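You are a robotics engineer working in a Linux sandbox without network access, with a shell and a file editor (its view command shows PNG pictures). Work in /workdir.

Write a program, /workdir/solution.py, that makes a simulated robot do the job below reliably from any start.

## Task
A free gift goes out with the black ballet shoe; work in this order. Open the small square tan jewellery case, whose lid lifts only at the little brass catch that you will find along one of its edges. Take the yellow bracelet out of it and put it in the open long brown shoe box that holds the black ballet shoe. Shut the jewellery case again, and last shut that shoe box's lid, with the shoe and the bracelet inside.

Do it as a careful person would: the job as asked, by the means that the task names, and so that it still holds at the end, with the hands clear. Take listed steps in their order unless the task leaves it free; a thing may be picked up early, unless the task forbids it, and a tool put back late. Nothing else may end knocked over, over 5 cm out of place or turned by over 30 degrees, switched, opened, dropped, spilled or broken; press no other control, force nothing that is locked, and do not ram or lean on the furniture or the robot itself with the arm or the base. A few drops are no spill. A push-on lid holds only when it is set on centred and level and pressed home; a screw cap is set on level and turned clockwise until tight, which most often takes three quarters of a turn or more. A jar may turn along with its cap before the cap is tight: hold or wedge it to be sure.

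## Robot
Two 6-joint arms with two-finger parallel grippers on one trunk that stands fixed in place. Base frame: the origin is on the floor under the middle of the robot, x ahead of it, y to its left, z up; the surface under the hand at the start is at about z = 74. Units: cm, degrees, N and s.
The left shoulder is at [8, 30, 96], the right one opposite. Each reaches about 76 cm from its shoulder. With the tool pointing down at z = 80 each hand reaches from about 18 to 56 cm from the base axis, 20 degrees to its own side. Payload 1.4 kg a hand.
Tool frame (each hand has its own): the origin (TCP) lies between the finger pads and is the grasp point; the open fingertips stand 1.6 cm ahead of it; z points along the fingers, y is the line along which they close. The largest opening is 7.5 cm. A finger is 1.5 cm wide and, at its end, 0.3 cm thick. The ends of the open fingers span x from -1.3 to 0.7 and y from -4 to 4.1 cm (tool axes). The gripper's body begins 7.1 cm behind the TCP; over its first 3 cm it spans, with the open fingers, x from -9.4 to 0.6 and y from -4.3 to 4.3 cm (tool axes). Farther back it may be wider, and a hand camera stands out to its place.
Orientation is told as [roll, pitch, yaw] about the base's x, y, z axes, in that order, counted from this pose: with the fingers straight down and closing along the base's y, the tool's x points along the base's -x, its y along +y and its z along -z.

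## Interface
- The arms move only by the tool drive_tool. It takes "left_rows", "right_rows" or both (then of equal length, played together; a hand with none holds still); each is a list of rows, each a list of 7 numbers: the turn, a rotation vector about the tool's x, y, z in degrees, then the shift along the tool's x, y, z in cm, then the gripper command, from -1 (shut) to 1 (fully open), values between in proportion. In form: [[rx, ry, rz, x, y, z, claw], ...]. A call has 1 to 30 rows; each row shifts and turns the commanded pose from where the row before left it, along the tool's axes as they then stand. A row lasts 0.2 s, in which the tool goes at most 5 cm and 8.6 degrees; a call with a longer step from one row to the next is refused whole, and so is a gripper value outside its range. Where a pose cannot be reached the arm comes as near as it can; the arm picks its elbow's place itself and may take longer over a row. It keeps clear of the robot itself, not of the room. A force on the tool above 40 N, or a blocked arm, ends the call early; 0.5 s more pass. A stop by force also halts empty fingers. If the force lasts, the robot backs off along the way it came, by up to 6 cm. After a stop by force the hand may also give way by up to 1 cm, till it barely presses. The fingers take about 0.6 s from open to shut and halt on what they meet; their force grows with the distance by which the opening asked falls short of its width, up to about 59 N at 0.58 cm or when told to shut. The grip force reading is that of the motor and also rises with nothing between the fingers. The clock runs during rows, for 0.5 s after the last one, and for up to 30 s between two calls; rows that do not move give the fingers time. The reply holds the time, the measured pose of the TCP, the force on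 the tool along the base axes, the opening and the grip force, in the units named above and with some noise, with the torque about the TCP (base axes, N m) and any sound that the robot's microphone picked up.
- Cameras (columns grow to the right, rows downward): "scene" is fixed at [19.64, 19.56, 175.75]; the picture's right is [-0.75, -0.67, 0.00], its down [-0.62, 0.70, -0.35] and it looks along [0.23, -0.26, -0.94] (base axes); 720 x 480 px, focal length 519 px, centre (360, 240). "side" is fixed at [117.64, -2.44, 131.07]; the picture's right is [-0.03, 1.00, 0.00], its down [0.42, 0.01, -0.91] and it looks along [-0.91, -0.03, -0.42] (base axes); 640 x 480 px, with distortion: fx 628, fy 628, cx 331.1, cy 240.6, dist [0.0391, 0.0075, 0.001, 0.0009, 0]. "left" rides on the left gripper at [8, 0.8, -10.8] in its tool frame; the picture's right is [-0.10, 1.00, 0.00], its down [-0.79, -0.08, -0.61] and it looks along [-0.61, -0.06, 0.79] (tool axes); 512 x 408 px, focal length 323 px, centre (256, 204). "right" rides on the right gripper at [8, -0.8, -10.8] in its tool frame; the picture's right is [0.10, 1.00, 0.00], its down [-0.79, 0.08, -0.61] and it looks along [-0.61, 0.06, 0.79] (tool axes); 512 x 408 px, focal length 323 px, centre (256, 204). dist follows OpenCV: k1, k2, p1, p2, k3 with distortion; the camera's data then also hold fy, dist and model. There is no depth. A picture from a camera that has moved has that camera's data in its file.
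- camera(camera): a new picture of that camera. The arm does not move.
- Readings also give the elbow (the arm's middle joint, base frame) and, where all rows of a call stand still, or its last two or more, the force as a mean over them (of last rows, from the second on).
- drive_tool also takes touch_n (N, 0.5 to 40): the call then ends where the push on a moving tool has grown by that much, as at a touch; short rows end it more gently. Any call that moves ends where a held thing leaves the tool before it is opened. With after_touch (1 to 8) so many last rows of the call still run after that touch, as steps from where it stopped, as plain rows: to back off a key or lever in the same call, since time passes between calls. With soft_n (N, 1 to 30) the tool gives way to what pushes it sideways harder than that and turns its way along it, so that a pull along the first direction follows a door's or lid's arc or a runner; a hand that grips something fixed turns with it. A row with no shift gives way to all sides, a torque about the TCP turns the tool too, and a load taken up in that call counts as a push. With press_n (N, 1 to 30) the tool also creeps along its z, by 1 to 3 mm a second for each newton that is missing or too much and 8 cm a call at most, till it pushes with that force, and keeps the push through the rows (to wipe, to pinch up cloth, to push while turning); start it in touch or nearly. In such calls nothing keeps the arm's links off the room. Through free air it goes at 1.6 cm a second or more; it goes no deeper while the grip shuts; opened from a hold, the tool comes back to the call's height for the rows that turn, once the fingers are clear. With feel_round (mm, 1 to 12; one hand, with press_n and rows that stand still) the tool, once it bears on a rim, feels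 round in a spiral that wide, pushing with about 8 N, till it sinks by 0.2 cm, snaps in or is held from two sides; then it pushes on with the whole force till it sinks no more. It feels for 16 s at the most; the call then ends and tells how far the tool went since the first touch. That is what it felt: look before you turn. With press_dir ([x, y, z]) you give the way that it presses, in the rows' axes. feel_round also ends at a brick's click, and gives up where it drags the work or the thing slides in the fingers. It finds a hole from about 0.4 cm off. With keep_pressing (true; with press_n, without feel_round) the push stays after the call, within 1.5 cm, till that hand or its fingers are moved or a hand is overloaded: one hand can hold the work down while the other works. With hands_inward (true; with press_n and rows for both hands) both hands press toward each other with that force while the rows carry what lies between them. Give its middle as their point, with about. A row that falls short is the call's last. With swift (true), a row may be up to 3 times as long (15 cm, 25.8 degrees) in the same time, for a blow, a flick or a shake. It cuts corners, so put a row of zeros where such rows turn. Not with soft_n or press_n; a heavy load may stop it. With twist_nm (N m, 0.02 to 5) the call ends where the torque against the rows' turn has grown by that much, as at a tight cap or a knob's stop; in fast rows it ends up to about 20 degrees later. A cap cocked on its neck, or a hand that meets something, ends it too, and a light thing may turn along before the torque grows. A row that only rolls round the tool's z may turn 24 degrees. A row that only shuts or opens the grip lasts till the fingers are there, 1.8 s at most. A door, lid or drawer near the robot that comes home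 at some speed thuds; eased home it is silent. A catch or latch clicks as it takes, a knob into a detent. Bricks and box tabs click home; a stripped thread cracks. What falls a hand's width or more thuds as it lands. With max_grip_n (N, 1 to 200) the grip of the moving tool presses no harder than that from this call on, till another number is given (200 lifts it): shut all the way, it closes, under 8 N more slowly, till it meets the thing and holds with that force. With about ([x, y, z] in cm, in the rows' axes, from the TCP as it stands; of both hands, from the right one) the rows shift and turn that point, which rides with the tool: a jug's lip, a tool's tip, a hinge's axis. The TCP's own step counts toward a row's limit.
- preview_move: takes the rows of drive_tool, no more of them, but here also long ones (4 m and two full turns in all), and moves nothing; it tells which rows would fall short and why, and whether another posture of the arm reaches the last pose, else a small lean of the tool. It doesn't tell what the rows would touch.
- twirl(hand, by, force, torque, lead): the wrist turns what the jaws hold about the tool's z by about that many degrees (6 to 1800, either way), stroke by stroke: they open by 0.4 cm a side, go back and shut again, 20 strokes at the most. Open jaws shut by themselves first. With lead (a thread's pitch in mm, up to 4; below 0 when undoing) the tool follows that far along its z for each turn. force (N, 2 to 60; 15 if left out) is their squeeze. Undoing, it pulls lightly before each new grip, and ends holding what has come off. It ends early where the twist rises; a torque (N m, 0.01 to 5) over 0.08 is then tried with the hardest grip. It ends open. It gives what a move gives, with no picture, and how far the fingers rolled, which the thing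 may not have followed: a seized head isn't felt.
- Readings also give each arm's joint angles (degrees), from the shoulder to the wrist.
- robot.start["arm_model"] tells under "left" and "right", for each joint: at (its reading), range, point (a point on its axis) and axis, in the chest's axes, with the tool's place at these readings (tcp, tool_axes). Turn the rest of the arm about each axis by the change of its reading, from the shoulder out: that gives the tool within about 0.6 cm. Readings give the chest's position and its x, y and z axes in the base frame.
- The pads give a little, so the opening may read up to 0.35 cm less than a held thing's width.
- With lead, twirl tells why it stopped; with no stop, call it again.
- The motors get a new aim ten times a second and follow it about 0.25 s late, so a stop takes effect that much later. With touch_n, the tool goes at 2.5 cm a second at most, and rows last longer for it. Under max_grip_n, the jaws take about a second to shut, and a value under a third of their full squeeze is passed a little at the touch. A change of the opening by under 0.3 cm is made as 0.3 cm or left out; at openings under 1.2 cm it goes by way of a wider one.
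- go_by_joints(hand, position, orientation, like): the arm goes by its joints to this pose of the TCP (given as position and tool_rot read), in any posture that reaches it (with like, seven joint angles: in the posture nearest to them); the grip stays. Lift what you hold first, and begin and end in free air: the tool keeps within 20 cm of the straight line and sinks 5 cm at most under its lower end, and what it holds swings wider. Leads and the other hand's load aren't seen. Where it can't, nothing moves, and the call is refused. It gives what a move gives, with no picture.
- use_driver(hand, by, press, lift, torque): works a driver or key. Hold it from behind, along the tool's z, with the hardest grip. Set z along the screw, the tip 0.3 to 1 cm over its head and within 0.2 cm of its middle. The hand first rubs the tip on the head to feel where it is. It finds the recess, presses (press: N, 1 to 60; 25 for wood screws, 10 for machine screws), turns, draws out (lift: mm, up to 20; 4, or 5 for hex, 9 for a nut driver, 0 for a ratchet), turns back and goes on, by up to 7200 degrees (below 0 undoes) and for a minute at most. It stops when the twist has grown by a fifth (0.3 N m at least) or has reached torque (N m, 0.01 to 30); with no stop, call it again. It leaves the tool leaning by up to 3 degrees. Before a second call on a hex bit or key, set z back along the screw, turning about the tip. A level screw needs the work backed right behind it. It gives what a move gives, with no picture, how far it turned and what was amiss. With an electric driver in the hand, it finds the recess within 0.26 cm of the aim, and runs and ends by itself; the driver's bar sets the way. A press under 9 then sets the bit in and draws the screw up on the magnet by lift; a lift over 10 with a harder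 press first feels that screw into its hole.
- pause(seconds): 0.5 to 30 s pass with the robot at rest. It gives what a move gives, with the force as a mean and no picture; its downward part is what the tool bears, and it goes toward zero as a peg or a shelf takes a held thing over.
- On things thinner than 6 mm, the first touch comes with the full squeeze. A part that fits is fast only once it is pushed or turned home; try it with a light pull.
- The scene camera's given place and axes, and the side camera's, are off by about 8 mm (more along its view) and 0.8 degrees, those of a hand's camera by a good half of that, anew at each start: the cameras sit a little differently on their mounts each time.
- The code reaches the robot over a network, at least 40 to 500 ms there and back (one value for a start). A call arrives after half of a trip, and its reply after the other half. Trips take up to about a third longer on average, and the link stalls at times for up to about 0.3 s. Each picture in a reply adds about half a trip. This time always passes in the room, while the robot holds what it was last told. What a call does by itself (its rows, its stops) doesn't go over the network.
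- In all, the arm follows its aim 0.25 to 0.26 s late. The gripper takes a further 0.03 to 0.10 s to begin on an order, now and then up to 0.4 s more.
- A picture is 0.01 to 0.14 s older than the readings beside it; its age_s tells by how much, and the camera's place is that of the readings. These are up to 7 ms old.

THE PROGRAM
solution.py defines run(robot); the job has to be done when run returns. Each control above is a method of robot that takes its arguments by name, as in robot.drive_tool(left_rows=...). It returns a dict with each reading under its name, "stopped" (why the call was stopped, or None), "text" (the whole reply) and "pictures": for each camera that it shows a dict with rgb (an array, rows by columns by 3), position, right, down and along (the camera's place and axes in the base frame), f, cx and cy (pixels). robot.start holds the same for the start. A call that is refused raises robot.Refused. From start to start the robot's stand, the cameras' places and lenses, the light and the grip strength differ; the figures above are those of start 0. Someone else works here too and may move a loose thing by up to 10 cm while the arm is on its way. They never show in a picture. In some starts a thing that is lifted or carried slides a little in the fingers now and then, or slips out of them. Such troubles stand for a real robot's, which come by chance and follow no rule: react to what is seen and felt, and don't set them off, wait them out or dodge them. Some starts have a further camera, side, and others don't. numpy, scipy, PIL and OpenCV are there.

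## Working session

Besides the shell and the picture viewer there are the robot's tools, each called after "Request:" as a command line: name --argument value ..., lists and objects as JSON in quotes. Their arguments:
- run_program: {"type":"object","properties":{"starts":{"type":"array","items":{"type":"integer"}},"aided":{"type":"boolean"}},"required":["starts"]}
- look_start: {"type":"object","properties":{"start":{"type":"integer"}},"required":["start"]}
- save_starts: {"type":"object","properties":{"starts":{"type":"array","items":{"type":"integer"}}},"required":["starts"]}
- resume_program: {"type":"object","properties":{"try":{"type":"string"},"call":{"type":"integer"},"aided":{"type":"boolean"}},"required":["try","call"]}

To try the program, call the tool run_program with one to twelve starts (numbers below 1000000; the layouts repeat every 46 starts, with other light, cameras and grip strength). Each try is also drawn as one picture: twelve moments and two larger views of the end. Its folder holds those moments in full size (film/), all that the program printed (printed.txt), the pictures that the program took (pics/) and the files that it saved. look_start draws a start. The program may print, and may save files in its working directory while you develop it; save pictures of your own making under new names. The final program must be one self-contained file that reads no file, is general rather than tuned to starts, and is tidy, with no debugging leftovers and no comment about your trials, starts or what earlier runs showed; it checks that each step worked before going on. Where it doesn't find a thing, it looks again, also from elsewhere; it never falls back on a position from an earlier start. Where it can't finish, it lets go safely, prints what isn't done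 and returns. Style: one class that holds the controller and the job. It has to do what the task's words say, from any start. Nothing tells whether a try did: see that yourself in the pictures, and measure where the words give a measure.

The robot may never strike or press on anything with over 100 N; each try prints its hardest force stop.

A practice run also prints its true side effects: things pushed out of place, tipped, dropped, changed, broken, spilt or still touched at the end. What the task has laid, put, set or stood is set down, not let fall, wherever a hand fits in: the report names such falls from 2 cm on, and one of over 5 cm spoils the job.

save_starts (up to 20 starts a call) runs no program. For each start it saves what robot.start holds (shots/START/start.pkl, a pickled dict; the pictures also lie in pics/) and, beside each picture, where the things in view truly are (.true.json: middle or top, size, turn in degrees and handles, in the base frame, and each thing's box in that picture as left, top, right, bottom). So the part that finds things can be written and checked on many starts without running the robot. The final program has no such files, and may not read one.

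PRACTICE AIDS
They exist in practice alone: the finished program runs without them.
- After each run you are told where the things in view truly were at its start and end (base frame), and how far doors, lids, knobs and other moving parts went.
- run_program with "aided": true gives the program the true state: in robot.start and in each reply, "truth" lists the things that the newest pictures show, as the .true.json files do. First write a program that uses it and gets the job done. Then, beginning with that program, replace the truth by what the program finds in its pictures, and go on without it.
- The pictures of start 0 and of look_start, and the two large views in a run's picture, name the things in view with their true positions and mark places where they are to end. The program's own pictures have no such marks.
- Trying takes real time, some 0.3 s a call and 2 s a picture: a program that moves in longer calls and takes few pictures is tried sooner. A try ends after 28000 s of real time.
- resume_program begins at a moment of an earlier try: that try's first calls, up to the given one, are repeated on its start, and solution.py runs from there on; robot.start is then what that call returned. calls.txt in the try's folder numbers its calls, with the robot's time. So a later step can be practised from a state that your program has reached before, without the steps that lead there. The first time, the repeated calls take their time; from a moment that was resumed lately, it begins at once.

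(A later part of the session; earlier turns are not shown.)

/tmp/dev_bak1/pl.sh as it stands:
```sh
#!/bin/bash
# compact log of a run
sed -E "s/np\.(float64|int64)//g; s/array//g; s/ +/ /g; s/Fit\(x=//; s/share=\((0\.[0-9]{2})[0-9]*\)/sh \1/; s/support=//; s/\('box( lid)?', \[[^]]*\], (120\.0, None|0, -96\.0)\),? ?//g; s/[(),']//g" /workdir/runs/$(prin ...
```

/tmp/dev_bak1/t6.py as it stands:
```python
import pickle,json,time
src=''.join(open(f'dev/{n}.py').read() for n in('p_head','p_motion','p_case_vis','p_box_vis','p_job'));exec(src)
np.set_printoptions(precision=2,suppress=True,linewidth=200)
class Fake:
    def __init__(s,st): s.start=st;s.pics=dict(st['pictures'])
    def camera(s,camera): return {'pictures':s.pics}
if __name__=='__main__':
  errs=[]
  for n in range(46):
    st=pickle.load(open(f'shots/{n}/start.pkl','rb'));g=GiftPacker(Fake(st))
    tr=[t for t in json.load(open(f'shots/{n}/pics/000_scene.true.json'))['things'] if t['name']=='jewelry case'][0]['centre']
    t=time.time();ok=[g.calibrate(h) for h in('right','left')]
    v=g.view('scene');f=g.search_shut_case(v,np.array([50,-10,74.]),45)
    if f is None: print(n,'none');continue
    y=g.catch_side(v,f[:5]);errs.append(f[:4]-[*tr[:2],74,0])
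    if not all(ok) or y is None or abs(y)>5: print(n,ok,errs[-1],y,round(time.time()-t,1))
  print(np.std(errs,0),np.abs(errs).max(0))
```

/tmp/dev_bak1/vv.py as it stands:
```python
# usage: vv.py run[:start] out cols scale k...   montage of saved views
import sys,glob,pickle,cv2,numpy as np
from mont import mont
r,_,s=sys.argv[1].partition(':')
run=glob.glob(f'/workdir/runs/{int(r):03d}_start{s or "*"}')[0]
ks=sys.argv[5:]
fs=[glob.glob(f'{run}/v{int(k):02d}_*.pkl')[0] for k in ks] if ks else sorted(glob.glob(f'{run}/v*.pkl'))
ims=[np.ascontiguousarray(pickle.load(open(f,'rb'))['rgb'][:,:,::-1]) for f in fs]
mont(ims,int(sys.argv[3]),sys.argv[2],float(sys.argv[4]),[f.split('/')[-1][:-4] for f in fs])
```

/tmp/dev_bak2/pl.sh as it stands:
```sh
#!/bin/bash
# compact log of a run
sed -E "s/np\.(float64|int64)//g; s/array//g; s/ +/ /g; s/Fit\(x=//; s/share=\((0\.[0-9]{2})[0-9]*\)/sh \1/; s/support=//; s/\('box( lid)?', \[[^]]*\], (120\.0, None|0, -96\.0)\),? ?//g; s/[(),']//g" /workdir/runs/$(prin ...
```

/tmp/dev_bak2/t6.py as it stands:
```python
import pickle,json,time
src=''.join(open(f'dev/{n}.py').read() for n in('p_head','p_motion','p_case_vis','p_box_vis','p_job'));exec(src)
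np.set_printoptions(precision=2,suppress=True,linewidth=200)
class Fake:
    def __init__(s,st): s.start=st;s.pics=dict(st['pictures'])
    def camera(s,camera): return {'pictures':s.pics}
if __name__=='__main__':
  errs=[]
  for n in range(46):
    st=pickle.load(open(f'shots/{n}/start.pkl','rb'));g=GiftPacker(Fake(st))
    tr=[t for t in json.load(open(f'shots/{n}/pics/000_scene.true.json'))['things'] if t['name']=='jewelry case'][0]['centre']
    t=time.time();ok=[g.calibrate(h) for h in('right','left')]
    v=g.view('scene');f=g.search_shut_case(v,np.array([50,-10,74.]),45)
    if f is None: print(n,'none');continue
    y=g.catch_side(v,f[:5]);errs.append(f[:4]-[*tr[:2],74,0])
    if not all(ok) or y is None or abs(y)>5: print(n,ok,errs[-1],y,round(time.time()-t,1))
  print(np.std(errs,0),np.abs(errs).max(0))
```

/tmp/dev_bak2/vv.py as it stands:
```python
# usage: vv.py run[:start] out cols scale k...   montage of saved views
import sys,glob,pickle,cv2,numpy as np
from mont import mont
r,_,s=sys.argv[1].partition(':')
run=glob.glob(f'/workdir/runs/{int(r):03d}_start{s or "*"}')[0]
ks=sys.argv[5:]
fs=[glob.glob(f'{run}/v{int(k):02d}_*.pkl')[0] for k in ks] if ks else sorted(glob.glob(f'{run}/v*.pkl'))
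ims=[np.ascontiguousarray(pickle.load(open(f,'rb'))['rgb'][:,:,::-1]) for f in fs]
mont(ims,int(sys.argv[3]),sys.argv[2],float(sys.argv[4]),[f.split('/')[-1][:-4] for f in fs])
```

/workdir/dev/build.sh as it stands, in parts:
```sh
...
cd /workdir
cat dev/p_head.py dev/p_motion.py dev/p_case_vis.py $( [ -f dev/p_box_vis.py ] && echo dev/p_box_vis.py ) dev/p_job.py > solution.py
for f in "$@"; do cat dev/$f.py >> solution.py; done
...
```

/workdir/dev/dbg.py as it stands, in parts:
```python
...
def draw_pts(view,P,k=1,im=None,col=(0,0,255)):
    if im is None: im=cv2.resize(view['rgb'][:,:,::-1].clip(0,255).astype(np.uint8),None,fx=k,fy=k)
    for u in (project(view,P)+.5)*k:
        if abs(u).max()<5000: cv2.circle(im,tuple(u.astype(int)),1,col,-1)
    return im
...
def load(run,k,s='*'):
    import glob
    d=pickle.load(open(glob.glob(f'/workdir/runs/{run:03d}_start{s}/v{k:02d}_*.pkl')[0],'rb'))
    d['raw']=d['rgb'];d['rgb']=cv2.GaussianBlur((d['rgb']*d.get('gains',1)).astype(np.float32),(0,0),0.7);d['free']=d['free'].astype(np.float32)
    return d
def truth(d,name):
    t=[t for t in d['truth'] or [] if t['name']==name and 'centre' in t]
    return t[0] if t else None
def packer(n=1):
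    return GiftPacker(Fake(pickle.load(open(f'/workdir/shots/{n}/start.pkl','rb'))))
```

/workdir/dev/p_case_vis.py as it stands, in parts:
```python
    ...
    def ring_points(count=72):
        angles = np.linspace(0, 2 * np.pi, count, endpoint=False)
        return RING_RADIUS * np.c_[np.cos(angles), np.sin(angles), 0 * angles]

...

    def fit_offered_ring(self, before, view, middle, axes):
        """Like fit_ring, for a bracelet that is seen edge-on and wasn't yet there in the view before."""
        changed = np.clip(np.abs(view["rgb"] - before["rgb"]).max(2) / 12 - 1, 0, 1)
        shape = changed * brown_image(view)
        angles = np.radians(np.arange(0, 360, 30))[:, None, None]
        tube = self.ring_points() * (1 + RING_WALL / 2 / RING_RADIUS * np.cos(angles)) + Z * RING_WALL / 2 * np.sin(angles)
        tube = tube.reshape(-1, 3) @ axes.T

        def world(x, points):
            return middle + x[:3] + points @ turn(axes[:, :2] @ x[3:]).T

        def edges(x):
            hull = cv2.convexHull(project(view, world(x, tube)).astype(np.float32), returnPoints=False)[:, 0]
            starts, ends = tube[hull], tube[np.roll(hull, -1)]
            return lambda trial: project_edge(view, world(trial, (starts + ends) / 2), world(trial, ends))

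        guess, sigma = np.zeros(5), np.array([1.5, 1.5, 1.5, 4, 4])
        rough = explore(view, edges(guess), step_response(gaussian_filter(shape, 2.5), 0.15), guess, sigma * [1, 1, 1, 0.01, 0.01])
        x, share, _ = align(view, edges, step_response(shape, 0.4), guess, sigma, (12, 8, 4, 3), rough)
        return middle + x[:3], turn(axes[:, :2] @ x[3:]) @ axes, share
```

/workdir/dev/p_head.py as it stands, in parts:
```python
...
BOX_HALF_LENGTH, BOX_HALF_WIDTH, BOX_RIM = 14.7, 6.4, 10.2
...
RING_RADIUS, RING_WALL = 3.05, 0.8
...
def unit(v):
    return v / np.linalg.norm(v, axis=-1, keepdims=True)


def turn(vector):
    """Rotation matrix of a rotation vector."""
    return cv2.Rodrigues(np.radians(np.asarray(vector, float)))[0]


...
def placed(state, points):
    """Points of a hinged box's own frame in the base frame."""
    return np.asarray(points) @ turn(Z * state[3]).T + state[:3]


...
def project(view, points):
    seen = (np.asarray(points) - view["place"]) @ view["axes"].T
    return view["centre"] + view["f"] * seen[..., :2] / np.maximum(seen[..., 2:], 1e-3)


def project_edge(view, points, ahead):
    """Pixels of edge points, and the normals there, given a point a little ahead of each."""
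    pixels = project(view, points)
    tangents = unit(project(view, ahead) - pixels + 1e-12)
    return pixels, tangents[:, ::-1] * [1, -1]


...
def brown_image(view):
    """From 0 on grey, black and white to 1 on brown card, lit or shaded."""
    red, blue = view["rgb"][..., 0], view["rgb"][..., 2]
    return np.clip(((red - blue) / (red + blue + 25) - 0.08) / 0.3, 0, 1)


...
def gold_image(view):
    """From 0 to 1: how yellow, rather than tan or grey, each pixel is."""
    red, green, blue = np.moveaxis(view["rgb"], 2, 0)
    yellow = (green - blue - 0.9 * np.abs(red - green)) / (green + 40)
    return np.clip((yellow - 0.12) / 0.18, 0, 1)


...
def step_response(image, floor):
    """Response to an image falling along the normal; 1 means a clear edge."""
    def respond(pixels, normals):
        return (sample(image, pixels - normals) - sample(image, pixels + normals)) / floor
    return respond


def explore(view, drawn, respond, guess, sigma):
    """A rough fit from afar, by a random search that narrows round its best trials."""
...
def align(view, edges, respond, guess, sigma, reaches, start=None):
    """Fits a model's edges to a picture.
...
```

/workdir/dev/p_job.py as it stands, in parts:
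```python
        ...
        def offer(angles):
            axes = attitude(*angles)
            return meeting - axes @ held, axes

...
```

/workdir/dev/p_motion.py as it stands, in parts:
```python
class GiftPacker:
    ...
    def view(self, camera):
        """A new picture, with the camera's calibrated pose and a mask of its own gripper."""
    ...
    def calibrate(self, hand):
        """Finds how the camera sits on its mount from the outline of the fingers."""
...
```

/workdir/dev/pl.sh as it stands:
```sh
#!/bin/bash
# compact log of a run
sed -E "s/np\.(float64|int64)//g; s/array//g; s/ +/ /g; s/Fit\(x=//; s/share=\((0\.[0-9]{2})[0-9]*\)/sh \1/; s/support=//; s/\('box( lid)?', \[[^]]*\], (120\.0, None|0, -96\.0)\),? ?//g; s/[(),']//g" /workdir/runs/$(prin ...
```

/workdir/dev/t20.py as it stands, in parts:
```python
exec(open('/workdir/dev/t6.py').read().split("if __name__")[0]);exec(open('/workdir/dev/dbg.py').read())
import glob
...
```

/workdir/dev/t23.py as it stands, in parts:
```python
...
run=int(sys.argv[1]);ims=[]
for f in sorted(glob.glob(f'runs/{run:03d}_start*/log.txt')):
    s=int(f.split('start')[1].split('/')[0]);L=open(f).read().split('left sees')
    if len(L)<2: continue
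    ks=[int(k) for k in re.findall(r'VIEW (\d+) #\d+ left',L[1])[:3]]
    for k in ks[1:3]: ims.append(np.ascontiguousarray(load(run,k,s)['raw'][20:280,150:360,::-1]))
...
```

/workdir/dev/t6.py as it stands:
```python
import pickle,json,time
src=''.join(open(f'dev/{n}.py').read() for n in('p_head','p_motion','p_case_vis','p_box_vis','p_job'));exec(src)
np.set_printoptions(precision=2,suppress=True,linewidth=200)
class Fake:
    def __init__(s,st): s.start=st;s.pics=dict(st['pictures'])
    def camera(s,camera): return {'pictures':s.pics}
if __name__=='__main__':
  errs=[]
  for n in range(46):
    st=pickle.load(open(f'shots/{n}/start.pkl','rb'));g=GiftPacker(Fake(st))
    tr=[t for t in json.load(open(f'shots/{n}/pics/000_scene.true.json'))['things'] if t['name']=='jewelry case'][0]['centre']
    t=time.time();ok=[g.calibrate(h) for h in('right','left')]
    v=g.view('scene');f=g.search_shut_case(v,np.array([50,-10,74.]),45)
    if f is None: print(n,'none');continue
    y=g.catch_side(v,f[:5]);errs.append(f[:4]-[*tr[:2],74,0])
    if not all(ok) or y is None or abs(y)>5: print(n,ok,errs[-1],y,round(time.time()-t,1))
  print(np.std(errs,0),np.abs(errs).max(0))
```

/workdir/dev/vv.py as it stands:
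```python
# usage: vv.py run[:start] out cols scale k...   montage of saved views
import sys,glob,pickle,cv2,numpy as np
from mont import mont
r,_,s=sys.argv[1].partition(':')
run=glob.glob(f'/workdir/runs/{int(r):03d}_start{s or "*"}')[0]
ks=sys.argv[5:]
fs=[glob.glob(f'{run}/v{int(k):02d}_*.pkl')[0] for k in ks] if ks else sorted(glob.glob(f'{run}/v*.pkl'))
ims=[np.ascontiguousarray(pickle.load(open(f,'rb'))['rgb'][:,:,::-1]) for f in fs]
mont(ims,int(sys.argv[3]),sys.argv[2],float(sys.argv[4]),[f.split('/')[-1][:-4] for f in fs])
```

```bash
cd /workdir; dev/pl.sh 13 13 | sed -n '/== hand_over/,/== set_down/p' | sed -E 's/case lid \[[^]]*\] [-0-9.]* None//; s/case \[[^]]*\] 0 [-0-9.]*//'; cd dev; python3 vv.py 13:13 m1.png 3 0.8 17 18 19 20 21 22 24 25 26
```

```text
== hand_over
angles 5 -45 30
 #48 t70.9 l [ 32.5 5.6 105.5] err [ 0.1 0.2 -0.2] 0.6 F [2. 0. 2.] w 6.0 0.1 
 VIEW 17 #49 left [ bracelet [46.5 -20.9 89.8] 0 -95.0  ]
 #50 t75.1 r [ 37.5 -6. 101.9] err [-0.2 -0.2 0.1] 0.4 F [4. 0. 1.] w 0.96 28.2 
 VIEW 18 #51 left [ bracelet [36.5 -2.7 102.8] 43 -34.0 ]
left sees [ 36.8 -3.11 102.19] [ 38.09 -6.03 103.59] [-0.36 -0.53 0.77] [-0.42 -0.52 0.75] 0.8214285714285714
 #54 arrive l x3 [ 35.16 -1.07 105.66] err [-0.07 -0.13 0.12] w 6.0 True
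 VIEW 19 #55 left [ bracelet [36.4 -2.7 102.8] 43 -34.0 ]
 #56 t79.2 l [ 36.3 -3. 103.6] err [-0.2 0.5 -0.9] 1.6 F [-2. 5. 1.] w 6.0 0.0 
 #59 arrive l x4 [ 36.49 -3.24 104.15] err [-0.02 0.21 -0.36] w 5.98 True
 VIEW 20 #60 left [ bracelet [37.0 -3.3 102.7] 43 -35.0 ]
 VIEW 21 #61 right [ bracelet [37.0 -3.3 102.7] 43 -35.0 ]
 #62 t85.6 l [ 36.7 -3.7 105.3] err [ 0.2 -0.5 1.1] 2.4 F [-1. 1. -1.] w 0.62 48.6 
 #63 t87.2 r [ 37.9 -6.7 101.8] err [ 0.2 -0.5 -0.2] 1.0 F [ 3. -2. 0.] w 2.54 0.1 
 #64 t88.6 r [ 35.2 -8.2 104.3] err [-0.4 0.7 0.1] 2.2 F [2. 2. 1.] w 2.57 0.1 
 VIEW 22 #65 left [ bracelet [36.3 -3.7 103.8] 48 -35.0 ]
 #66 t90.2 r [ 35.3 -18.1 104.5] err [0.1 0.1 0.2] 0.2 F [1. 3. 0.] w 2.57 0.1 
 #67 t95.6 r [ 47.9 -24.8 92.5] err [-0.1 -0. -0.3] 0.5 F [-4. -2. 1.] w 7.46 0.1 
 VIEW 23 #68 right [ bracelet [36.3 -3.7 103.9] 48 -35.0  ]
== set_down
```

View /workdir/dev/m1.png

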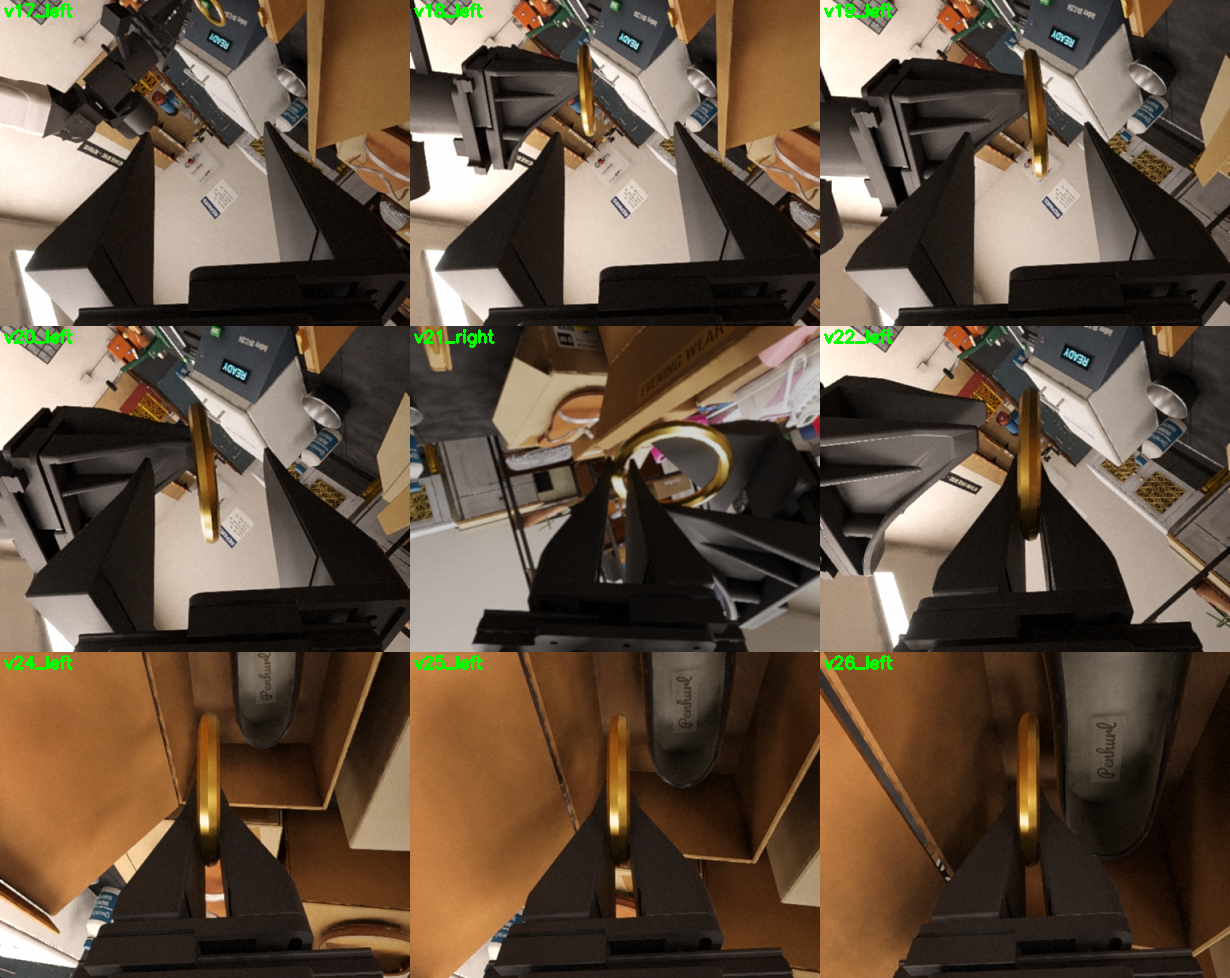

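```bash
cd /workdir; cat dev/t20.py; cat > dev/t25.py <<'E'
exec(open('/workdir/dev/t6.py').read().split("if __name__")[0]);exec(open('/workdir/dev/dbg.py').read())
import glob,re,sys
g=packer();tiles=[]
cases=[]
for d in sorted(glob.glob('runs/01[23]_start*')):
    r,s=int(d[5:8]),int(d.split('start')[1])
    log=open(d+'/log.txt').read()
    pre=log.split('left sees')[0]
    k=int(re.findall(r'VIEW (\d+)',pre)[-1])
    nums=[np.array(x.split(),float) for x in re.findall(r'\[([^\]]*)\]',log.split('left sees')[1].split('\n')[0])]
    cases.append((r,s,k,nums))
pickle.dump(cases,open('dev/offer.pkl','wb'))
for r,s,k,nums in cases:
    b,v=load(r,k-1,s),load(r,k,s)
    P,A=v['poses']['left'];tr=np.array(truth(v,'bracelet')['centre'])
    vd=unit(nums[0]-v['place'])
    print(r,s,'prior-truth',(nums[0]-tr)@A,'fit-truth',(nums[1]-tr)@A,'depth',round((nums[0]-tr)@vd,2),round((nums[1]-tr)@vd,2))
    n=unit(nums[3]);u=unit(np.cross(n,X));ax=np.c_[u,np.cross(n,u),n]
    im=draw_pts(v,nums[1]+g.ring_points()@ax.T*3.45/3.05,k=2,col=(0,255,0))
    c=(project(v,nums[1])*2).astype(int);im=cv2.copyMakeBorder(im,200,200,200,200,0)
    t=im[c[1]+200-170:c[1]+200+170,c[0]+200-75:c[0]+200+75].copy();cv2.putText(t,str(s),(2,20),0,.7,(0,255,0),2);tiles.append(t)
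cv2.imwrite('dev/m1.png',np.vstack([np.hstack(tiles[:8]),np.hstack(tiles[8:16])]))
E
python3 dev/t25.py
```

```text
exec(open('/workdir/dev/t6.py').read().split("if __name__")[0]);exec(open('/workdir/dev/dbg.py').read())
import glob
from multiprocessing import Pool
def one(f):
    d=pickle.load(open(f,'rb'))
    if 'case' not in d or d['case'] is None or not truth(d,'jewelry case lid') or 'tool' not in d: return
    d['rgb']=cv2.GaussianBlur(d['rgb'].astype(np.float32),(0,0),0.7);d['free']=d['free'].astype(np.float32)
    dist=np.linalg.norm(d['place']-d['case'][:3]-Z*CASE_RIM)
    px=project(d,d['case'][:3]+Z*CASE_RIM)
    if abs(dist-30)>2.5 or np.linalg.norm(px-[256,140])>30: return
    g=packer(0);out=[]
    for lid in (0,25,50,75,95):
        t=g.fit_case(d,[*d['case'][:4],lid],[1,1,.7,3,15,1.5,1.5],(20,12,6,3,3))
        n=t.support/(2*t.share-1+1e-9);out.append((round(t.x[4]),round(t.x[2]-74,1),round(n*t.share),round(n*(1-t.share))))
    return f[5:],truth(d,'jewelry case lid')['now'],sorted(set(out),key=lambda o:-(o[2]-o[3]/4))
if __name__=='__main__':
    for r in Pool(2).map(one,sorted(glob.glob('runs/00[4-9]_*/v*_right.pkl'))):
        if r:
            b=r[2][0];o=[k for k in r[2] if abs(k[0]-b[0])>8]
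            print(r[0],r[1],b,o[:1])
12 10 prior-truth [-0.52 -1.   -1.55] fit-truth [0.12 0.46 0.07] depth -1.22 0.01
12 11 prior-truth [ 0.16 -0.68 -0.44] fit-truth [ 0.65  0.07 -0.48] depth -0.43 -0.69
12 2 prior-truth [0.42 0.22 0.8 ] fit-truth [-0.61  0.32  0.44] depth 0.6 0.62
12 4 prior-truth [-0.1  -0.36 -0.17] fit-truth [-0.6  -0.74 -0.06] depth -0.1 0.21
12 5 prior-truth [0.26 0.16 0.79] fit-truth [-0.87  0.04  1.87] depth 0.63 2.06
12 7 prior-truth [-0.11 -0.56 -0.53] fit-truth [-1.05 -0.52  0.66] depth -0.43 1.03
13 12 prior-truth [0.13 0.21 0.4 ] fit-truth [-1.18 -0.81  2.38] depth 0.32 2.67
13 13 prior-truth [0.15 0.35 0.69] fit-truth [-1.05 -1.84  3.12] depth 0.58 3.39
13 14 prior-truth [-0.3  -1.14 -1.1 ] fit-truth [ 0.32 -0.22 -0.09] depth -0.85 -0.19
13 15 prior-truth [-0.24 -0.71 -0.7 ] fit-truth [-0.55  0.1   0.58] depth -0.54 0.73
13 16 prior-truth [-0.12 -0.37 -0.39] fit-truth [-1.04 -0.47  0.4 ] depth -0.31 0.76
13 17 prior-truth [-0.96 -1.72 -1.8 ] fit-truth [-0.8   0.11  0.95] depth -1.21 1.17
13 18 prior-truth [-0.44 -0.8  -0.86] fit-truth [0.1  0.39 0.  ] depth -0.6 -0.05
13 19 prior-truth [ 0.51 -0.42  0.32] fit-truth [-1.45  1.06 -0.32] depth 0.12 0.21
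13 8 prior-truth [0.26 0.1  0.47] fit-truth [-0.76  0.77  0.59] depth 0.35 0.79
13 9 prior-truth [-0.17 -0.64 -0.69] fit-truth [-0.53 -0.97  0.04] depth -0.54 0.29
```

View /workdir/dev/m1.png

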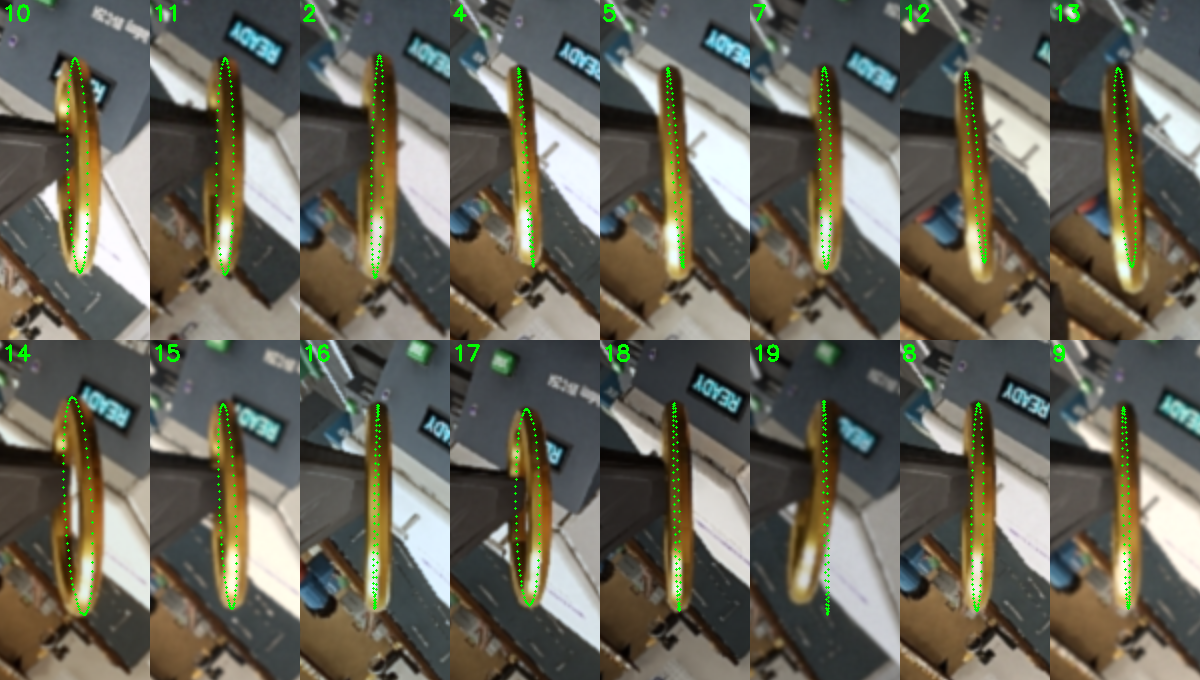

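```bash
cd /workdir; F='s/case lid \[[^]]*\] ([-0-9.]*) None/lid \1/; s/case \[[^]]*\] 0 [-0-9.]*//'; dev/pl.sh 13 19 | sed -n '/^held/,/== set_down/p' | sed -E "$F" | cut -c1-150; grep -B6 "^held" runs/013_start19/log.txt | grep -o "'bracelet'[^)]*"; echo; dev/pl.sh 13 8 | grep -v "fit_\|track_" | sed -E "$F" | sed -n '/== find_case/,/== hand_over/p' | cut -c1-190
```

```text
held [0.06 2.85 0.82] [-0.28 -0.02 -0.96] 0.6896551724137931
== hand_over
angles 5 -45 30
 #46 t71.9 l [ 38.2 6.1 105.6] err [ 0.2 -0. -0. ] 0.2 F [ 6. -1. 1.] w 6.0 0.2 
 VIEW 17 #47 left [lid 88.7 bracelet [51.9 -21.6 89.5] 1 -99.0  ]
 #48 t77.1 r [ 43.4 -5.1 101.5] err [-0.1 -0.2 -0.1] 0.5 F [5. 1. 1.] w 0.93 30.5 
 VIEW 18 #49 left [lid 88.7 bracelet [43.0 -1.7 102.0] 45 -37.0 ]
left sees [ 42.57 -2.3 101.95] [ 44.43 -0.56 102.03] [-0.33 -0.53 0.78] [-0.32 -0.6 0.74] 0.47368421052631576
 #50 arrive l x1 [ 41.29 4.07 104.29] err [-0.03 -0.07 -0.23] w 6.0 True
 VIEW 19 #51 left [lid 88.7 bracelet [43.0 -1.7 102.0] 45 -37.0 ]
 #52 arrive l x1 [ 42.65 1.98 103.21] err [-0.07 0.16 -0.02] w 6.0 True
 VIEW 20 #53 left [lid 88.7 bracelet [43.0 -1.7 102.0] 45 -37.0 ]
 VIEW 21 #54 right [lid 88.7 bracelet [43.0 -1.7 102.0] 45 -37.0 ]
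 #55 t83.8 l [ 42.8 1.8 103.4] err [ 0.2 -0.1 0.2] 0.5 F [-1. 1. 0.] w 0.7 32.4 
 #56 t85.4 r [ 43.4 -5.1 101.5] err [0. 0.1 0. ] 0.6 F [ 4. 2. -0.] w 2.61 0.0 
 #57 t86.5 r [ 41.2 -7.2 104.4] err [0. 0.1 0.4] 0.6 F [2. 2. 0.] w 2.61 0.1 
 VIEW 22 #58 left [lid 88.7 bracelet [43.1 -1.6 101.7] 33 -38.0 ]
 #59 t88.1 r [ 41.2 -17.3 104.2] err [-0. -0.2 -0.2] 0.7 F [3. 0. 1.] w 2.61 0.0 
 #60 t93.0 r [ 50.8 -26.5 92.4] err [-0.1 0.1 -0.2] 0.3 F [-10. -2. -2.] w 7.51 0.0 
 VIEW 23 #61 right [lid 88.7 bracelet [43.1 -1.6 101.7] 33 -38.0  ]
== set_down
'bracelet', [53.1, -20.0, 74.9], 0, -90.0
'bracelet', [53.6, -20.2, 74.9], 0, -99.0
'bracelet', [51.8, -21.6, 89.5], 1, -99.0

== find_case
 VIEW 5 #7 scene [lid -0.0  ]
 #8 t11.2 r [ 52.4 -29.6 92.5] err [ 0.1 -0. -0. ] 0.1 F [5. 1. 2.] w 7.49 0.0 
 VIEW 6 #9 right [lid -0.0  ]
 -> catch_side -4.484605151534197
== lift_by_catch
lean last 0 50
 #10 t14.2 r [ 52. -34.7 85.5] err [-0.2 0.1 -0. ] 0.5 F [-12. 5. -1.] w 4.99 0.1 
 #11 arrive r x1 [ 52.48 -33.47 80.98] err [ 0.17 -0.17 -0.03] w 4.99 True
 VIEW 7 #12 right [lid -0.0  ]
 #13 arrive r x1 [ 52.7 -32.54 77.98] err [-0.02 0.06 0.03] w 4.99 True
 VIEW 8 #14 right [lid -0.0 bracelet [53.0 -25.0 74.9] 0 -90.0  ]
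 #18 arrive r x4 [ 52.94 -31.32 77.9 ] err [ 0.17 -0.05 0.1 ] w 4.99 True
 #19 t24.1 r [ 53. -31.3 77.9] err [ 0.1 -0. -0. ] 0.4 F [-4. 2. 1.] w 2.57 14.6 
 TEXT [right hand out of reach approached as far as the arm can: row 20 row 20: joint 4 at its end 1 is at the shoulder; short by 0.6 cm and 3.0 degrees]
 #20 t28.9 r [ 53.2 -27.2 86.1] err [-0.3 -0.6 -0.1] 2.7 F [-13. -4. -0.] w 2.57 14.5 
 #21 t30.6 r [ 53.2 -27.1 86.1] err [ 0.1 0.1 -0. ] 0.3 F [ 1. -1. 2.] w 4.95 0.1 
 TEXT [right hand out of reach approached as far as the arm can: row 2 row 2: joint 4 at its end 1 is at the shoulder; short by 1.2 cm and 0.0 degrees]
 #22 t31.7 r [ 52.9 -29.3 87.7] err [ 0.1 2.8 -2.4] 0.5 F [8. 1. 0.] w 4.95 0.1 
== check_case
 #23 t33.4 r [ 51.3 -29.9 92.5] err [-0.1 -0. -0.1] 0.4 F [8. 1. 2.] w 7.49 0.0 
 VIEW 9 #24 right [lid 45.8 bracelet [53.3 -24.4 74.9] 0 -89.0  ]
== push_case_open
 #25 t36.5 r [ 51.1 -29.9 92.4] err [-0.2 -0. -0.1] 0.3 F [ 1. 1. -1.] w 0.0 43.9 
 TEXT [right hand out of reach approached as far as the arm can: row 9 row 9: joint 4 at its end 1 is at the shoulder; short by 0.4 cm and 3.0 degrees]
 #26 t39.0 r [ 52.6 -32.7 87.4] err [-0.6 0.9 1.5] 13.2 F [-0. -0. 0.] w 0.0 44.0 
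 TEXT [right hand out of reach approached as far as the arm can: row 3 row 3: joint 4 at its end 1 is at the shoulder; short by 0.9 cm and 2.0 degrees]
 #27 t40.3 r [ 53.1 -30.7 83. ] err [-0.3 -0.1 0.8] 2.4 F [-11. 5. 1.] w 0.0 44.0 
 #28 t45.1 r [ 54.1 -21.2 85.2] err [ 0.2 -0.3 -0.2] 0.7 F [12. -3. -2.] w 0.0 43.5 
 #29 t46.4 r [ 53.6 -25.4 88.6] err [-0. 0.3 0.2] 0.4 F [-7. 3. -1.] w 0.0 43.7 
== check_case
 #30 t49.3 r [ 52. -31.2 92.2] err [ 0.1 -0.2 -0.1] 0.2 F [ 4. -1. 0.] w 7.49 0.0 
 VIEW 10 #31 right [lid 86.5 bracelet [53.3 -24.4 74.9] 0 -89.0  ]
 VIEW 11 #32 right [lid 86.5 bracelet [53.3 -24.4 74.9] 0 -89.0  ]
 -> search_ring [ 53.54 -25.27 74.39]
== pick_bracelet
lean 10
 #33 t56.2 r [ 49.6 -28.2 90.8] err [-0.1 0.3 0.2] 0.6 F [-4. 0. -1.] w 4.99 0.1 
 #34 arrive r x1 [ 51.02 -27.62 82.55] err [ 0.09 -0.24 0.01] w 4.99 True
 VIEW 12 #35 right [lid 86.5 bracelet [53.3 -24.4 74.9] 0 -89.0  ]
ring [ 54.06 -24.97 74.34] 0.7916666666666666
 #36 arrive r x1 [ 51.45 -27.05 78.91] err [ 0. 0.03 -0.07] w 4.99 True
 VIEW 13 #37 right [lid 86.5 bracelet [53.3 -24.4 74.9] 0 -89.0  ]
ring [ 54.07 -24.86 74.29] 0.835820895522388
 #39 arrive r x2 [ 51.48 -26.81 78.57] err [-0.13 0.03 -0.06] w 2.18 True
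 #40 arrive r x1 [ 51.69 -26.8 77.06] err [ 0.01 -0.03 0.03] w 2.18 True
 #41 t64.1 r [ 52.1 -26.3 76. ] err [0.3 0.4 1.1] 1.0 F [-2. 1. 6.] w 2.18 0.0 
 VIEW 14 #42 right [lid 86.5 bracelet [53.4 -24.3 74.9] 0 -89.0  ]
 #43 t67.2 r [ 51.9 -26.5 76. ] err [-0.2 -0.2 -0. ] 0.6 F [ 1. -0. 6.] w 0.9 32.4 
 VIEW 15 #44 right [lid 86.5 bracelet [54.0 -24.6 74.9] 0 -100.0  ]
 #45 t69.5 r [ 51.7 -26.5 79.5] err [-0.2 0. -1.4] 0.8 F [ 1. 0. -2.] w 0.9 32.5 
 #46 t71.2 r [ 50.1 -27.9 90.6] err [-0.1 -0. 0.1] 0.1 F [-6. 0. -4.] w 0.9 32.8 
 VIEW 16 #47 right [lid 86.5 bracelet [52.1 -25.9 89.4] 0 -100.0  ]
held [-0.14 2.9 1.09] [-0.22 -0.03 -0.97] 0.7966101694915254
== hand_over
```

```bash
cd /workdir; python3 - <<'E'
import re
p='dev/p_case_vis.py';s=open(p).read()
old=s[s.index("    def fit_offered_ring"):]
new='''    def fit_offered_ring(self, before, view, middle, axes):
        """Like fit_ring, for a bracelet that is seen edge-on and wasn't yet there in the view before."""
        changed = np.clip(np.abs(view["rgb"] - before["rgb"]).max(2) / 12 - 1, 0, 1)
        glint = np.clip((view["rgb"][..., 1] - 150) / 40, 0, 1)
        shape = changed * np.maximum(brown_image(view), glint)
        angles = np.radians(np.arange(0, 360, 30))[:, None, None]
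        tube = self.ring_points() * (1 + RING_WALL / 2 / RING_RADIUS * np.cos(angles)) + Z * RING_WALL / 2 * np.sin(angles)
        tube = tube.reshape(-1, 3) @ axes.T
        sight = unit(middle - view["place"])
        across = unit(np.cross(sight, axes[:, 2]))
        shifts = np.array([across, np.cross(sight, across), sight])

        def world(x, points):
            return middle + x[:3] @ shifts + points @ turn(axes[:, :2] @ x[3:]).T

        def edges(x):
            hull = cv2.convexHull(project(view, world(x, tube)).astype(np.float32), returnPoints=False)[:, 0]
            starts, ends = tube[hull], tube[np.roll(hull, -1)]
            return lambda trial: project_edge(view, world(trial, (starts + ends) / 2), world(trial, ends))

        guess, sigma = np.zeros(5), np.array([1.5, 1.5, DS, 6, 6])
        rough = explore(view, edges(guess), step_response(gaussian_filter(shape, 2.5), 0.15), guess, sigma)
        x, share, _ = align(view, edges, step_response(shape, 0.4), guess, sigma, (12, 8, 4, 3), rough)
        return world(x, np.zeros(3)), turn(axes[:, :2] @ x[3:]) @ axes, share

'''
open(p,'w').write(s.replace(old,new))
E
cat > dev/t26.py <<'E'
exec(open('/workdir/dev/t6.py').read().split("if __name__")[0]);exec(open('/workdir/dev/dbg.py').read())
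import sys
DS=float(sys.argv[1])
g=packer();tiles=[];E=[]
for r,s,k,nums in pickle.load(open('dev/offer.pkl','rb')):
    b,v=load(r,k-1,s),load(r,k,s)
    P,A=v['poses']['left'];tr=np.array(truth(v,'bracelet')['centre'])
    vd=unit(nums[0]-v['place'])
    n=unit(nums[2]);u=unit(np.cross(n,X));ax=np.c_[u,np.cross(n,u),n]
    m,ax,sh=g.fit_offered_ring(b,v,nums[0],ax)
    E.append([(nums[0]-tr)@vd,(m-tr)@vd,sh,np.degrees(np.arccos(ax[:,2]@n))])
    im=draw_pts(v,m+g.ring_points()@ax.T*3.45/3.05,k=2,col=(0,255,0))
    c=(project(v,m)*2).astype(int);im=cv2.copyMakeBorder(im,200,200,200,200,0)
    t=im[c[1]+200-170:c[1]+200+170,c[0]+200-75:c[0]+200+75].copy();cv2.putText(t,str(s),(2,20),0,.7,(0,255,0),2);tiles.append(t)
print(np.array(E).T)
cv2.imwrite('dev/m1.png',cv2.resize(np.vstack([np.hstack(tiles[:8]),np.hstack(tiles[8:16])]),None,fx=.8,fy=.8))
E
python3 dev/t26.py 1.5; python3 dev/t26.py 0.3;python3 dev/t26.py 0.5
```

```text
[[-1.22 -0.43  0.6  -0.1   0.63 -0.43  0.32  0.58 -0.85 -0.54 -0.31 -1.21 -0.6   0.12  0.35 -0.54]
 [-0.35 -0.71  0.3   0.51  0.24  0.02 -0.13 -0.07 -0.63  0.65  0.76  0.94 -0.08  1.26  0.71 -0.21]
 [ 0.86  0.8   0.82  0.77  0.81  0.79  0.96  0.82  0.92  0.76  0.86  0.85  0.95  0.83  0.85  0.88]
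 [10.48  6.05  8.69  1.69  1.79  6.45  4.09  5.23 10.76  5.52  6.12 10.76  3.03 14.52  6.08  5.62]]
[[-1.22 -0.43  0.6  -0.1   0.63 -0.43  0.32  0.58 -0.85 -0.54 -0.31 -1.21 -0.6   0.12  0.35 -0.54]
 [-0.81 -0.58  0.43  0.03  0.44 -0.17  0.31  0.61 -0.73 -0.19 -0.   -1.18 -0.39  0.39  0.56 -0.39]
 [ 0.81  0.79  0.81  0.82  0.81  0.79  0.92  0.88  0.93  0.65  0.75  0.67  0.97  0.74  0.85  0.85]
 [ 9.85  6.09  8.72  1.85  1.78  6.39  3.87  5.35 10.62  4.86  6.45  9.2   3.27 14.05  6.02  5.68]]
[[-1.22 -0.43  0.6  -0.1   0.63 -0.43  0.32  0.58 -0.85 -0.54 -0.31 -1.21 -0.6   0.12  0.35 -0.54]
 [-0.5  -0.64  0.35  0.06  0.32 -0.08  0.28  0.65 -0.68  0.36  0.4  -1.17 -0.3   1.1   0.63 -0.29]
 [ 0.86  0.8   0.81  0.81  0.8   0.79  0.92  0.88  0.92  0.74  0.86  0.67  0.97  0.85  0.85  0.88]
 [10.24  6.06  8.71  1.77  1.75  6.44  3.88  5.35 10.69  5.34  6.04  9.19  3.18 14.44  6.06  5.64]]
```

View /workdir/dev/m1.png

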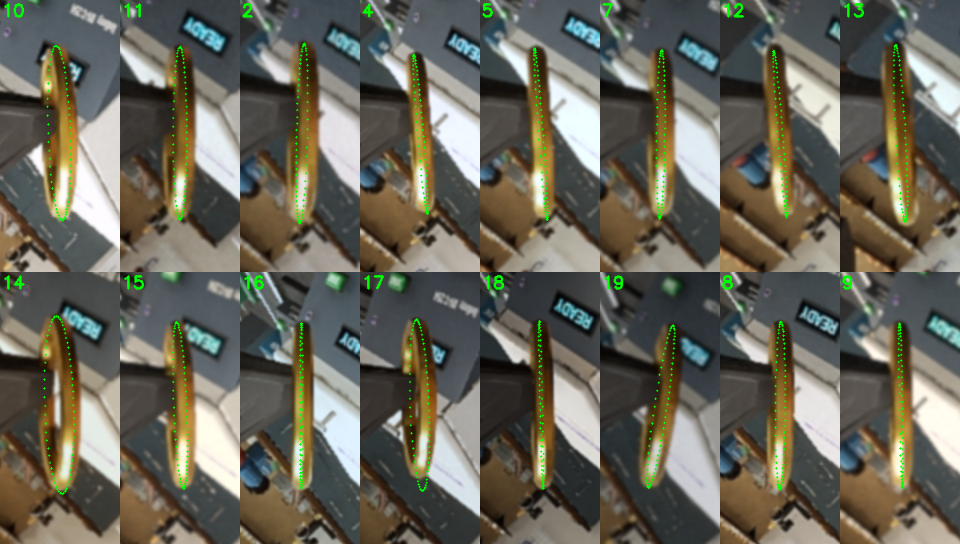

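```bash
cd /workdir; sed -i 's/np.array(\[1.5, 1.5, DS, 6, 6\])/np.array([1.5, 1.5, 0.7, 6, 6])/' dev/p_case_vis.py; cat > dev/t27.py <<'E'
exec(open('/workdir/dev/t6.py').read().split("if __name__")[0]);exec(open('/workdir/dev/dbg.py').read())
import glob,re
g=packer();print(g.model['right']['range'])
for d in sorted(glob.glob('runs/01[23]_start*')):
    r,s=int(d[5:8]),int(d.split('start')[1])
    log=open(d+'/log.txt').read()
    sd=log.split('== set_down')[1].split('== shut_case')[0]
    sh=[round(float(x),2) for x in re.findall(r'share=np.float64\(([\d.]+)\)',sd)][::2]
    k=int(re.findall(r'VIEW (\d+)',sd)[-1]);kl=int(re.findall(r'VIEW (\d+)',log)[-1])
    out=[]
    box=load(r,k+1,s)['box']
    for kk in (4,k,kl):
        v=load(r,kk,s)
        rim=placed(box,np.array([[1,1,0],[1,-1,0],[-1,-1,0],[-1,1,0]])*[BOX_HALF_LENGTH,BOX_HALF_WIDTH,0]+Z*BOX_RIM)
        m=np.zeros(v['free'].shape,np.uint8);cv2.fillPoly(m,[project(v,rim).round().astype(np.int32)],1)
        m=(m>0)&(v['free']>0)
        out.append((int((gold_image(v)[m]>.5).sum()),int((gold_image(v)[m]>.25).sum()),round(float((brown_image(v)[m]>.4).mean()),2),round(float((v['rgb'][m][:,0]<60).mean()),2)))
    last=log.split('== check_case')[-1].split('track_case')[0]
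    lids=re.findall(r'x=array\(\[([^\]]*)\]',last)[:2]
    print(s,sh,out,[float(l.split(',')[4]) for l in lids],re.findall(r'lean, last (\d+ \d+)',log),re.findall(r'\nlean (\d+)',log))
E
python3 dev/t27.py
```

```text
[[-148.0, 173.0], [-88.0, 118.0], [0.0, 0.0], [2.0, 175.0], [-88.0, 88.0], [2.0, 178.0], [-118.0, 118.0]]
10 [0.96, 1.0, 0.92] [(0, 20, 0.7, 0.16), (41, 107, 0.74, 0.14), (0, 0, 0.07, 0.0)] [1.84, 2.13] ['0 45'] ['10', '15', '10']
11 [0.93, 0.97, 0.88] [(0, 7, 0.73, 0.33), (40, 109, 0.74, 0.29), (373, 3215, 1.0, 0.0)] [1.83, 2.24] ['0 50'] ['10', '10', '10']
2 [0.92, 0.97, 0.9] [(0, 0, 0.73, 0.21), (59, 126, 0.74, 0.25), (0, 0, 0.97, 0.0)] [0.8, 1.21] ['0 40'] ['10', '20', '10']
4 [0.95, 1.0, 0.92] [(0, 7, 0.75, 0.17), (72, 278, 0.74, 0.14), (0, 458, 0.91, 0.0)] [-0.51, -0.18] ['0 55'] ['10', '10', '15']
5 [0.96, 1.0, 0.9] [(0, 37, 0.74, 0.19), (82, 222, 0.74, 0.19), (0, 2586, 0.98, 0.0)] [0.21, 0.56] ['0 55'] ['10', '10', '10']
7 [0.94, 1.0, 0.85] [(0, 0, 0.73, 0.23), (80, 183, 0.73, 0.23), (0, 1060, 0.97, 0.0)] [1.88, 2.25] ['0 55'] ['10', '10', '10']
12 [0.94, 0.97, 0.9] [(0, 0, 0.73, 0.18), (68, 170, 0.74, 0.16), (0, 143, 1.0, 0.0)] [-0.09, 0.18] ['0 55'] ['10', '10', '15']
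13 [0.94, 0.96, 0.89] [(0, 16, 0.73, 0.21), (87, 165, 0.74, 0.23), (62, 5315, 1.0, 0.0)] [0.52, 0.94] ['0 55'] ['10', '10', '10']
14 [0.94, 1.0, 0.88] [(0, 2, 0.8, 0.19), (38, 105, 0.8, 0.19), (3904, 23383, 0.99, 0.0)] [1.91, 2.35] ['0 50'] ['10', '10', '10']
15 [0.96, 1.0, 0.93] [(0, 0, 0.73, 0.18), (54, 101, 0.73, 0.17), (0, 0, 1.0, 0.0)] [0.57, 0.92] ['0 50'] ['10', '10', '15']
16 [0.94, 0.97, 0.94] [(0, 262, 0.71, 0.24), (75, 304, 0.72, 0.22), (257, 5227, 0.11, 0.0)] [0.33, 0.77] ['0 55'] ['10', '10', '20']
17 [0.94, 0.97, 0.91] [(0, 0, 0.75, 0.26), (53, 109, 0.75, 0.25), (82, 4597, 1.0, 0.0)] [0.41, 0.87] ['0 55'] ['10', '10', '10']
18 [0.85, 0.86, 0.87] [(0, 410, 0.77, 0.31), (21, 108, 0.78, 0.31), (2, 1034, 1.0, 0.01)] [1.45, 1.8] ['0 45'] ['10', '15', '10']
19 [0.91, 0.97, 0.93] [(0, 0, 0.72, 0.35), (65, 136, 0.73, 0.27), (5, 1353, 0.98, 0.01)] [0.81, 1.13] ['0 50'] ['10', '10', '15']
8 [0.98, 1.0, 0.91] [(0, 12, 0.75, 0.17), (41, 103, 0.73, 0.13), (0, 12, 0.99, 0.0)] [1.41, 1.82] ['0 50'] ['10', '10', '20']
9 [0.93, 0.94, 0.9] [(0, 0, 0.72, 0.2), (38, 98, 0.73, 0.16), (0, 0, 1.0, 0.0)] [0.42, 0.99] ['0 55'] ['10', '10', '10']
```

```bash
cd /workdir; cat > dev/t28.py <<'E'
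src0=open('/workdir/dev/t6.py').read().split("if __name__")[0].replace(";exec(src)",";src=src.replace('        return fit.share > 0.6\\n\\n    def look_at','        return fit\\n\\n    def look_at');exec(src)")
exec(src0);exec(open('/workdir/dev/dbg.py').read())
import glob,re
g=packer()
for d in sorted(glob.glob('runs/01[23]_start*')):
    r,s=int(d[5:8]),int(d.split('start')[1]);out=[]
    for hand,ks in (('right',(1,6,10)),('left',(2,4))):
        res=[]
        for k in ks:
            v=load(r,k,s);assert v['camera']==hand
            g.view=lambda c:v;g.width=lambda h:7.49
            res.append(g.calibrate(hand))
        out.append(([round(float(f.share),2) for f in res],[round(float(np.linalg.norm(f.x[:3]-res[1].x[:3])),2) for f in res]))
    print(s,out)
E
python3 dev/t28.py
```

```text
10 [([1.0, 0.79, 0.89], [0.07, 0.0, 0.03]), ([0.93, 1.0], [0.06, 0.0])]
11 [([0.98, 0.93, 0.73], [0.06, 0.0, 0.02]), ([0.71, 0.96], [0.06, 0.0])]
2 [([1.0, 0.96, 0.75], [0.05, 0.0, 0.03]), ([0.88, 0.99], [0.05, 0.0])]
4 [([0.99, 0.85, 0.93], [0.03, 0.0, 0.02]), ([0.91, 0.98], [0.05, 0.0])]
5 [([0.98, 0.93, 0.82], [0.05, 0.0, 0.03]), ([0.47, 0.96], [1.29, 0.0])]
7 [([1.0, 0.84, 0.92], [0.08, 0.0, 0.03]), ([0.77, 0.95], [0.04, 0.0])]
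12 [([0.99, 0.83, 0.65], [0.05, 0.0, 0.04]), ([0.89, 0.99], [0.04, 0.0])]
13 [([0.97, 0.9, 0.9], [0.07, 0.0, 0.05]), ([0.67, 0.99], [0.02, 0.0])]
14 [([0.97, 0.94, 0.95], [0.05, 0.0, 0.09]), ([0.96, 0.96], [0.06, 0.0])]
15 [([0.99, 0.96, 0.94], [0.04, 0.0, 0.06]), ([0.7, 0.98], [0.03, 0.0])]
16 [([0.93, 0.78, 0.74], [0.04, 0.0, 0.01]), ([0.91, 0.97], [0.03, 0.0])]
17 [([1.0, 0.9, 0.93], [0.04, 0.0, 0.03]), ([0.53, 0.98], [1.47, 0.0])]
18 [([1.0, 0.9, 0.85], [0.02, 0.0, 0.03]), ([0.79, 0.98], [0.02, 0.0])]
19 [([0.98, 0.93, 0.84], [0.03, 0.0, 0.01]), ([0.78, 0.98], [0.02, 0.0])]
8 [([0.99, 0.71, 0.72], [0.09, 0.0, 0.03]), ([0.94, 1.0], [0.02, 0.0])]
9 [([0.99, 0.86, 0.85], [0.07, 0.0, 0.06]), ([0.62, 1.0], [0.06, 0.0])]
```

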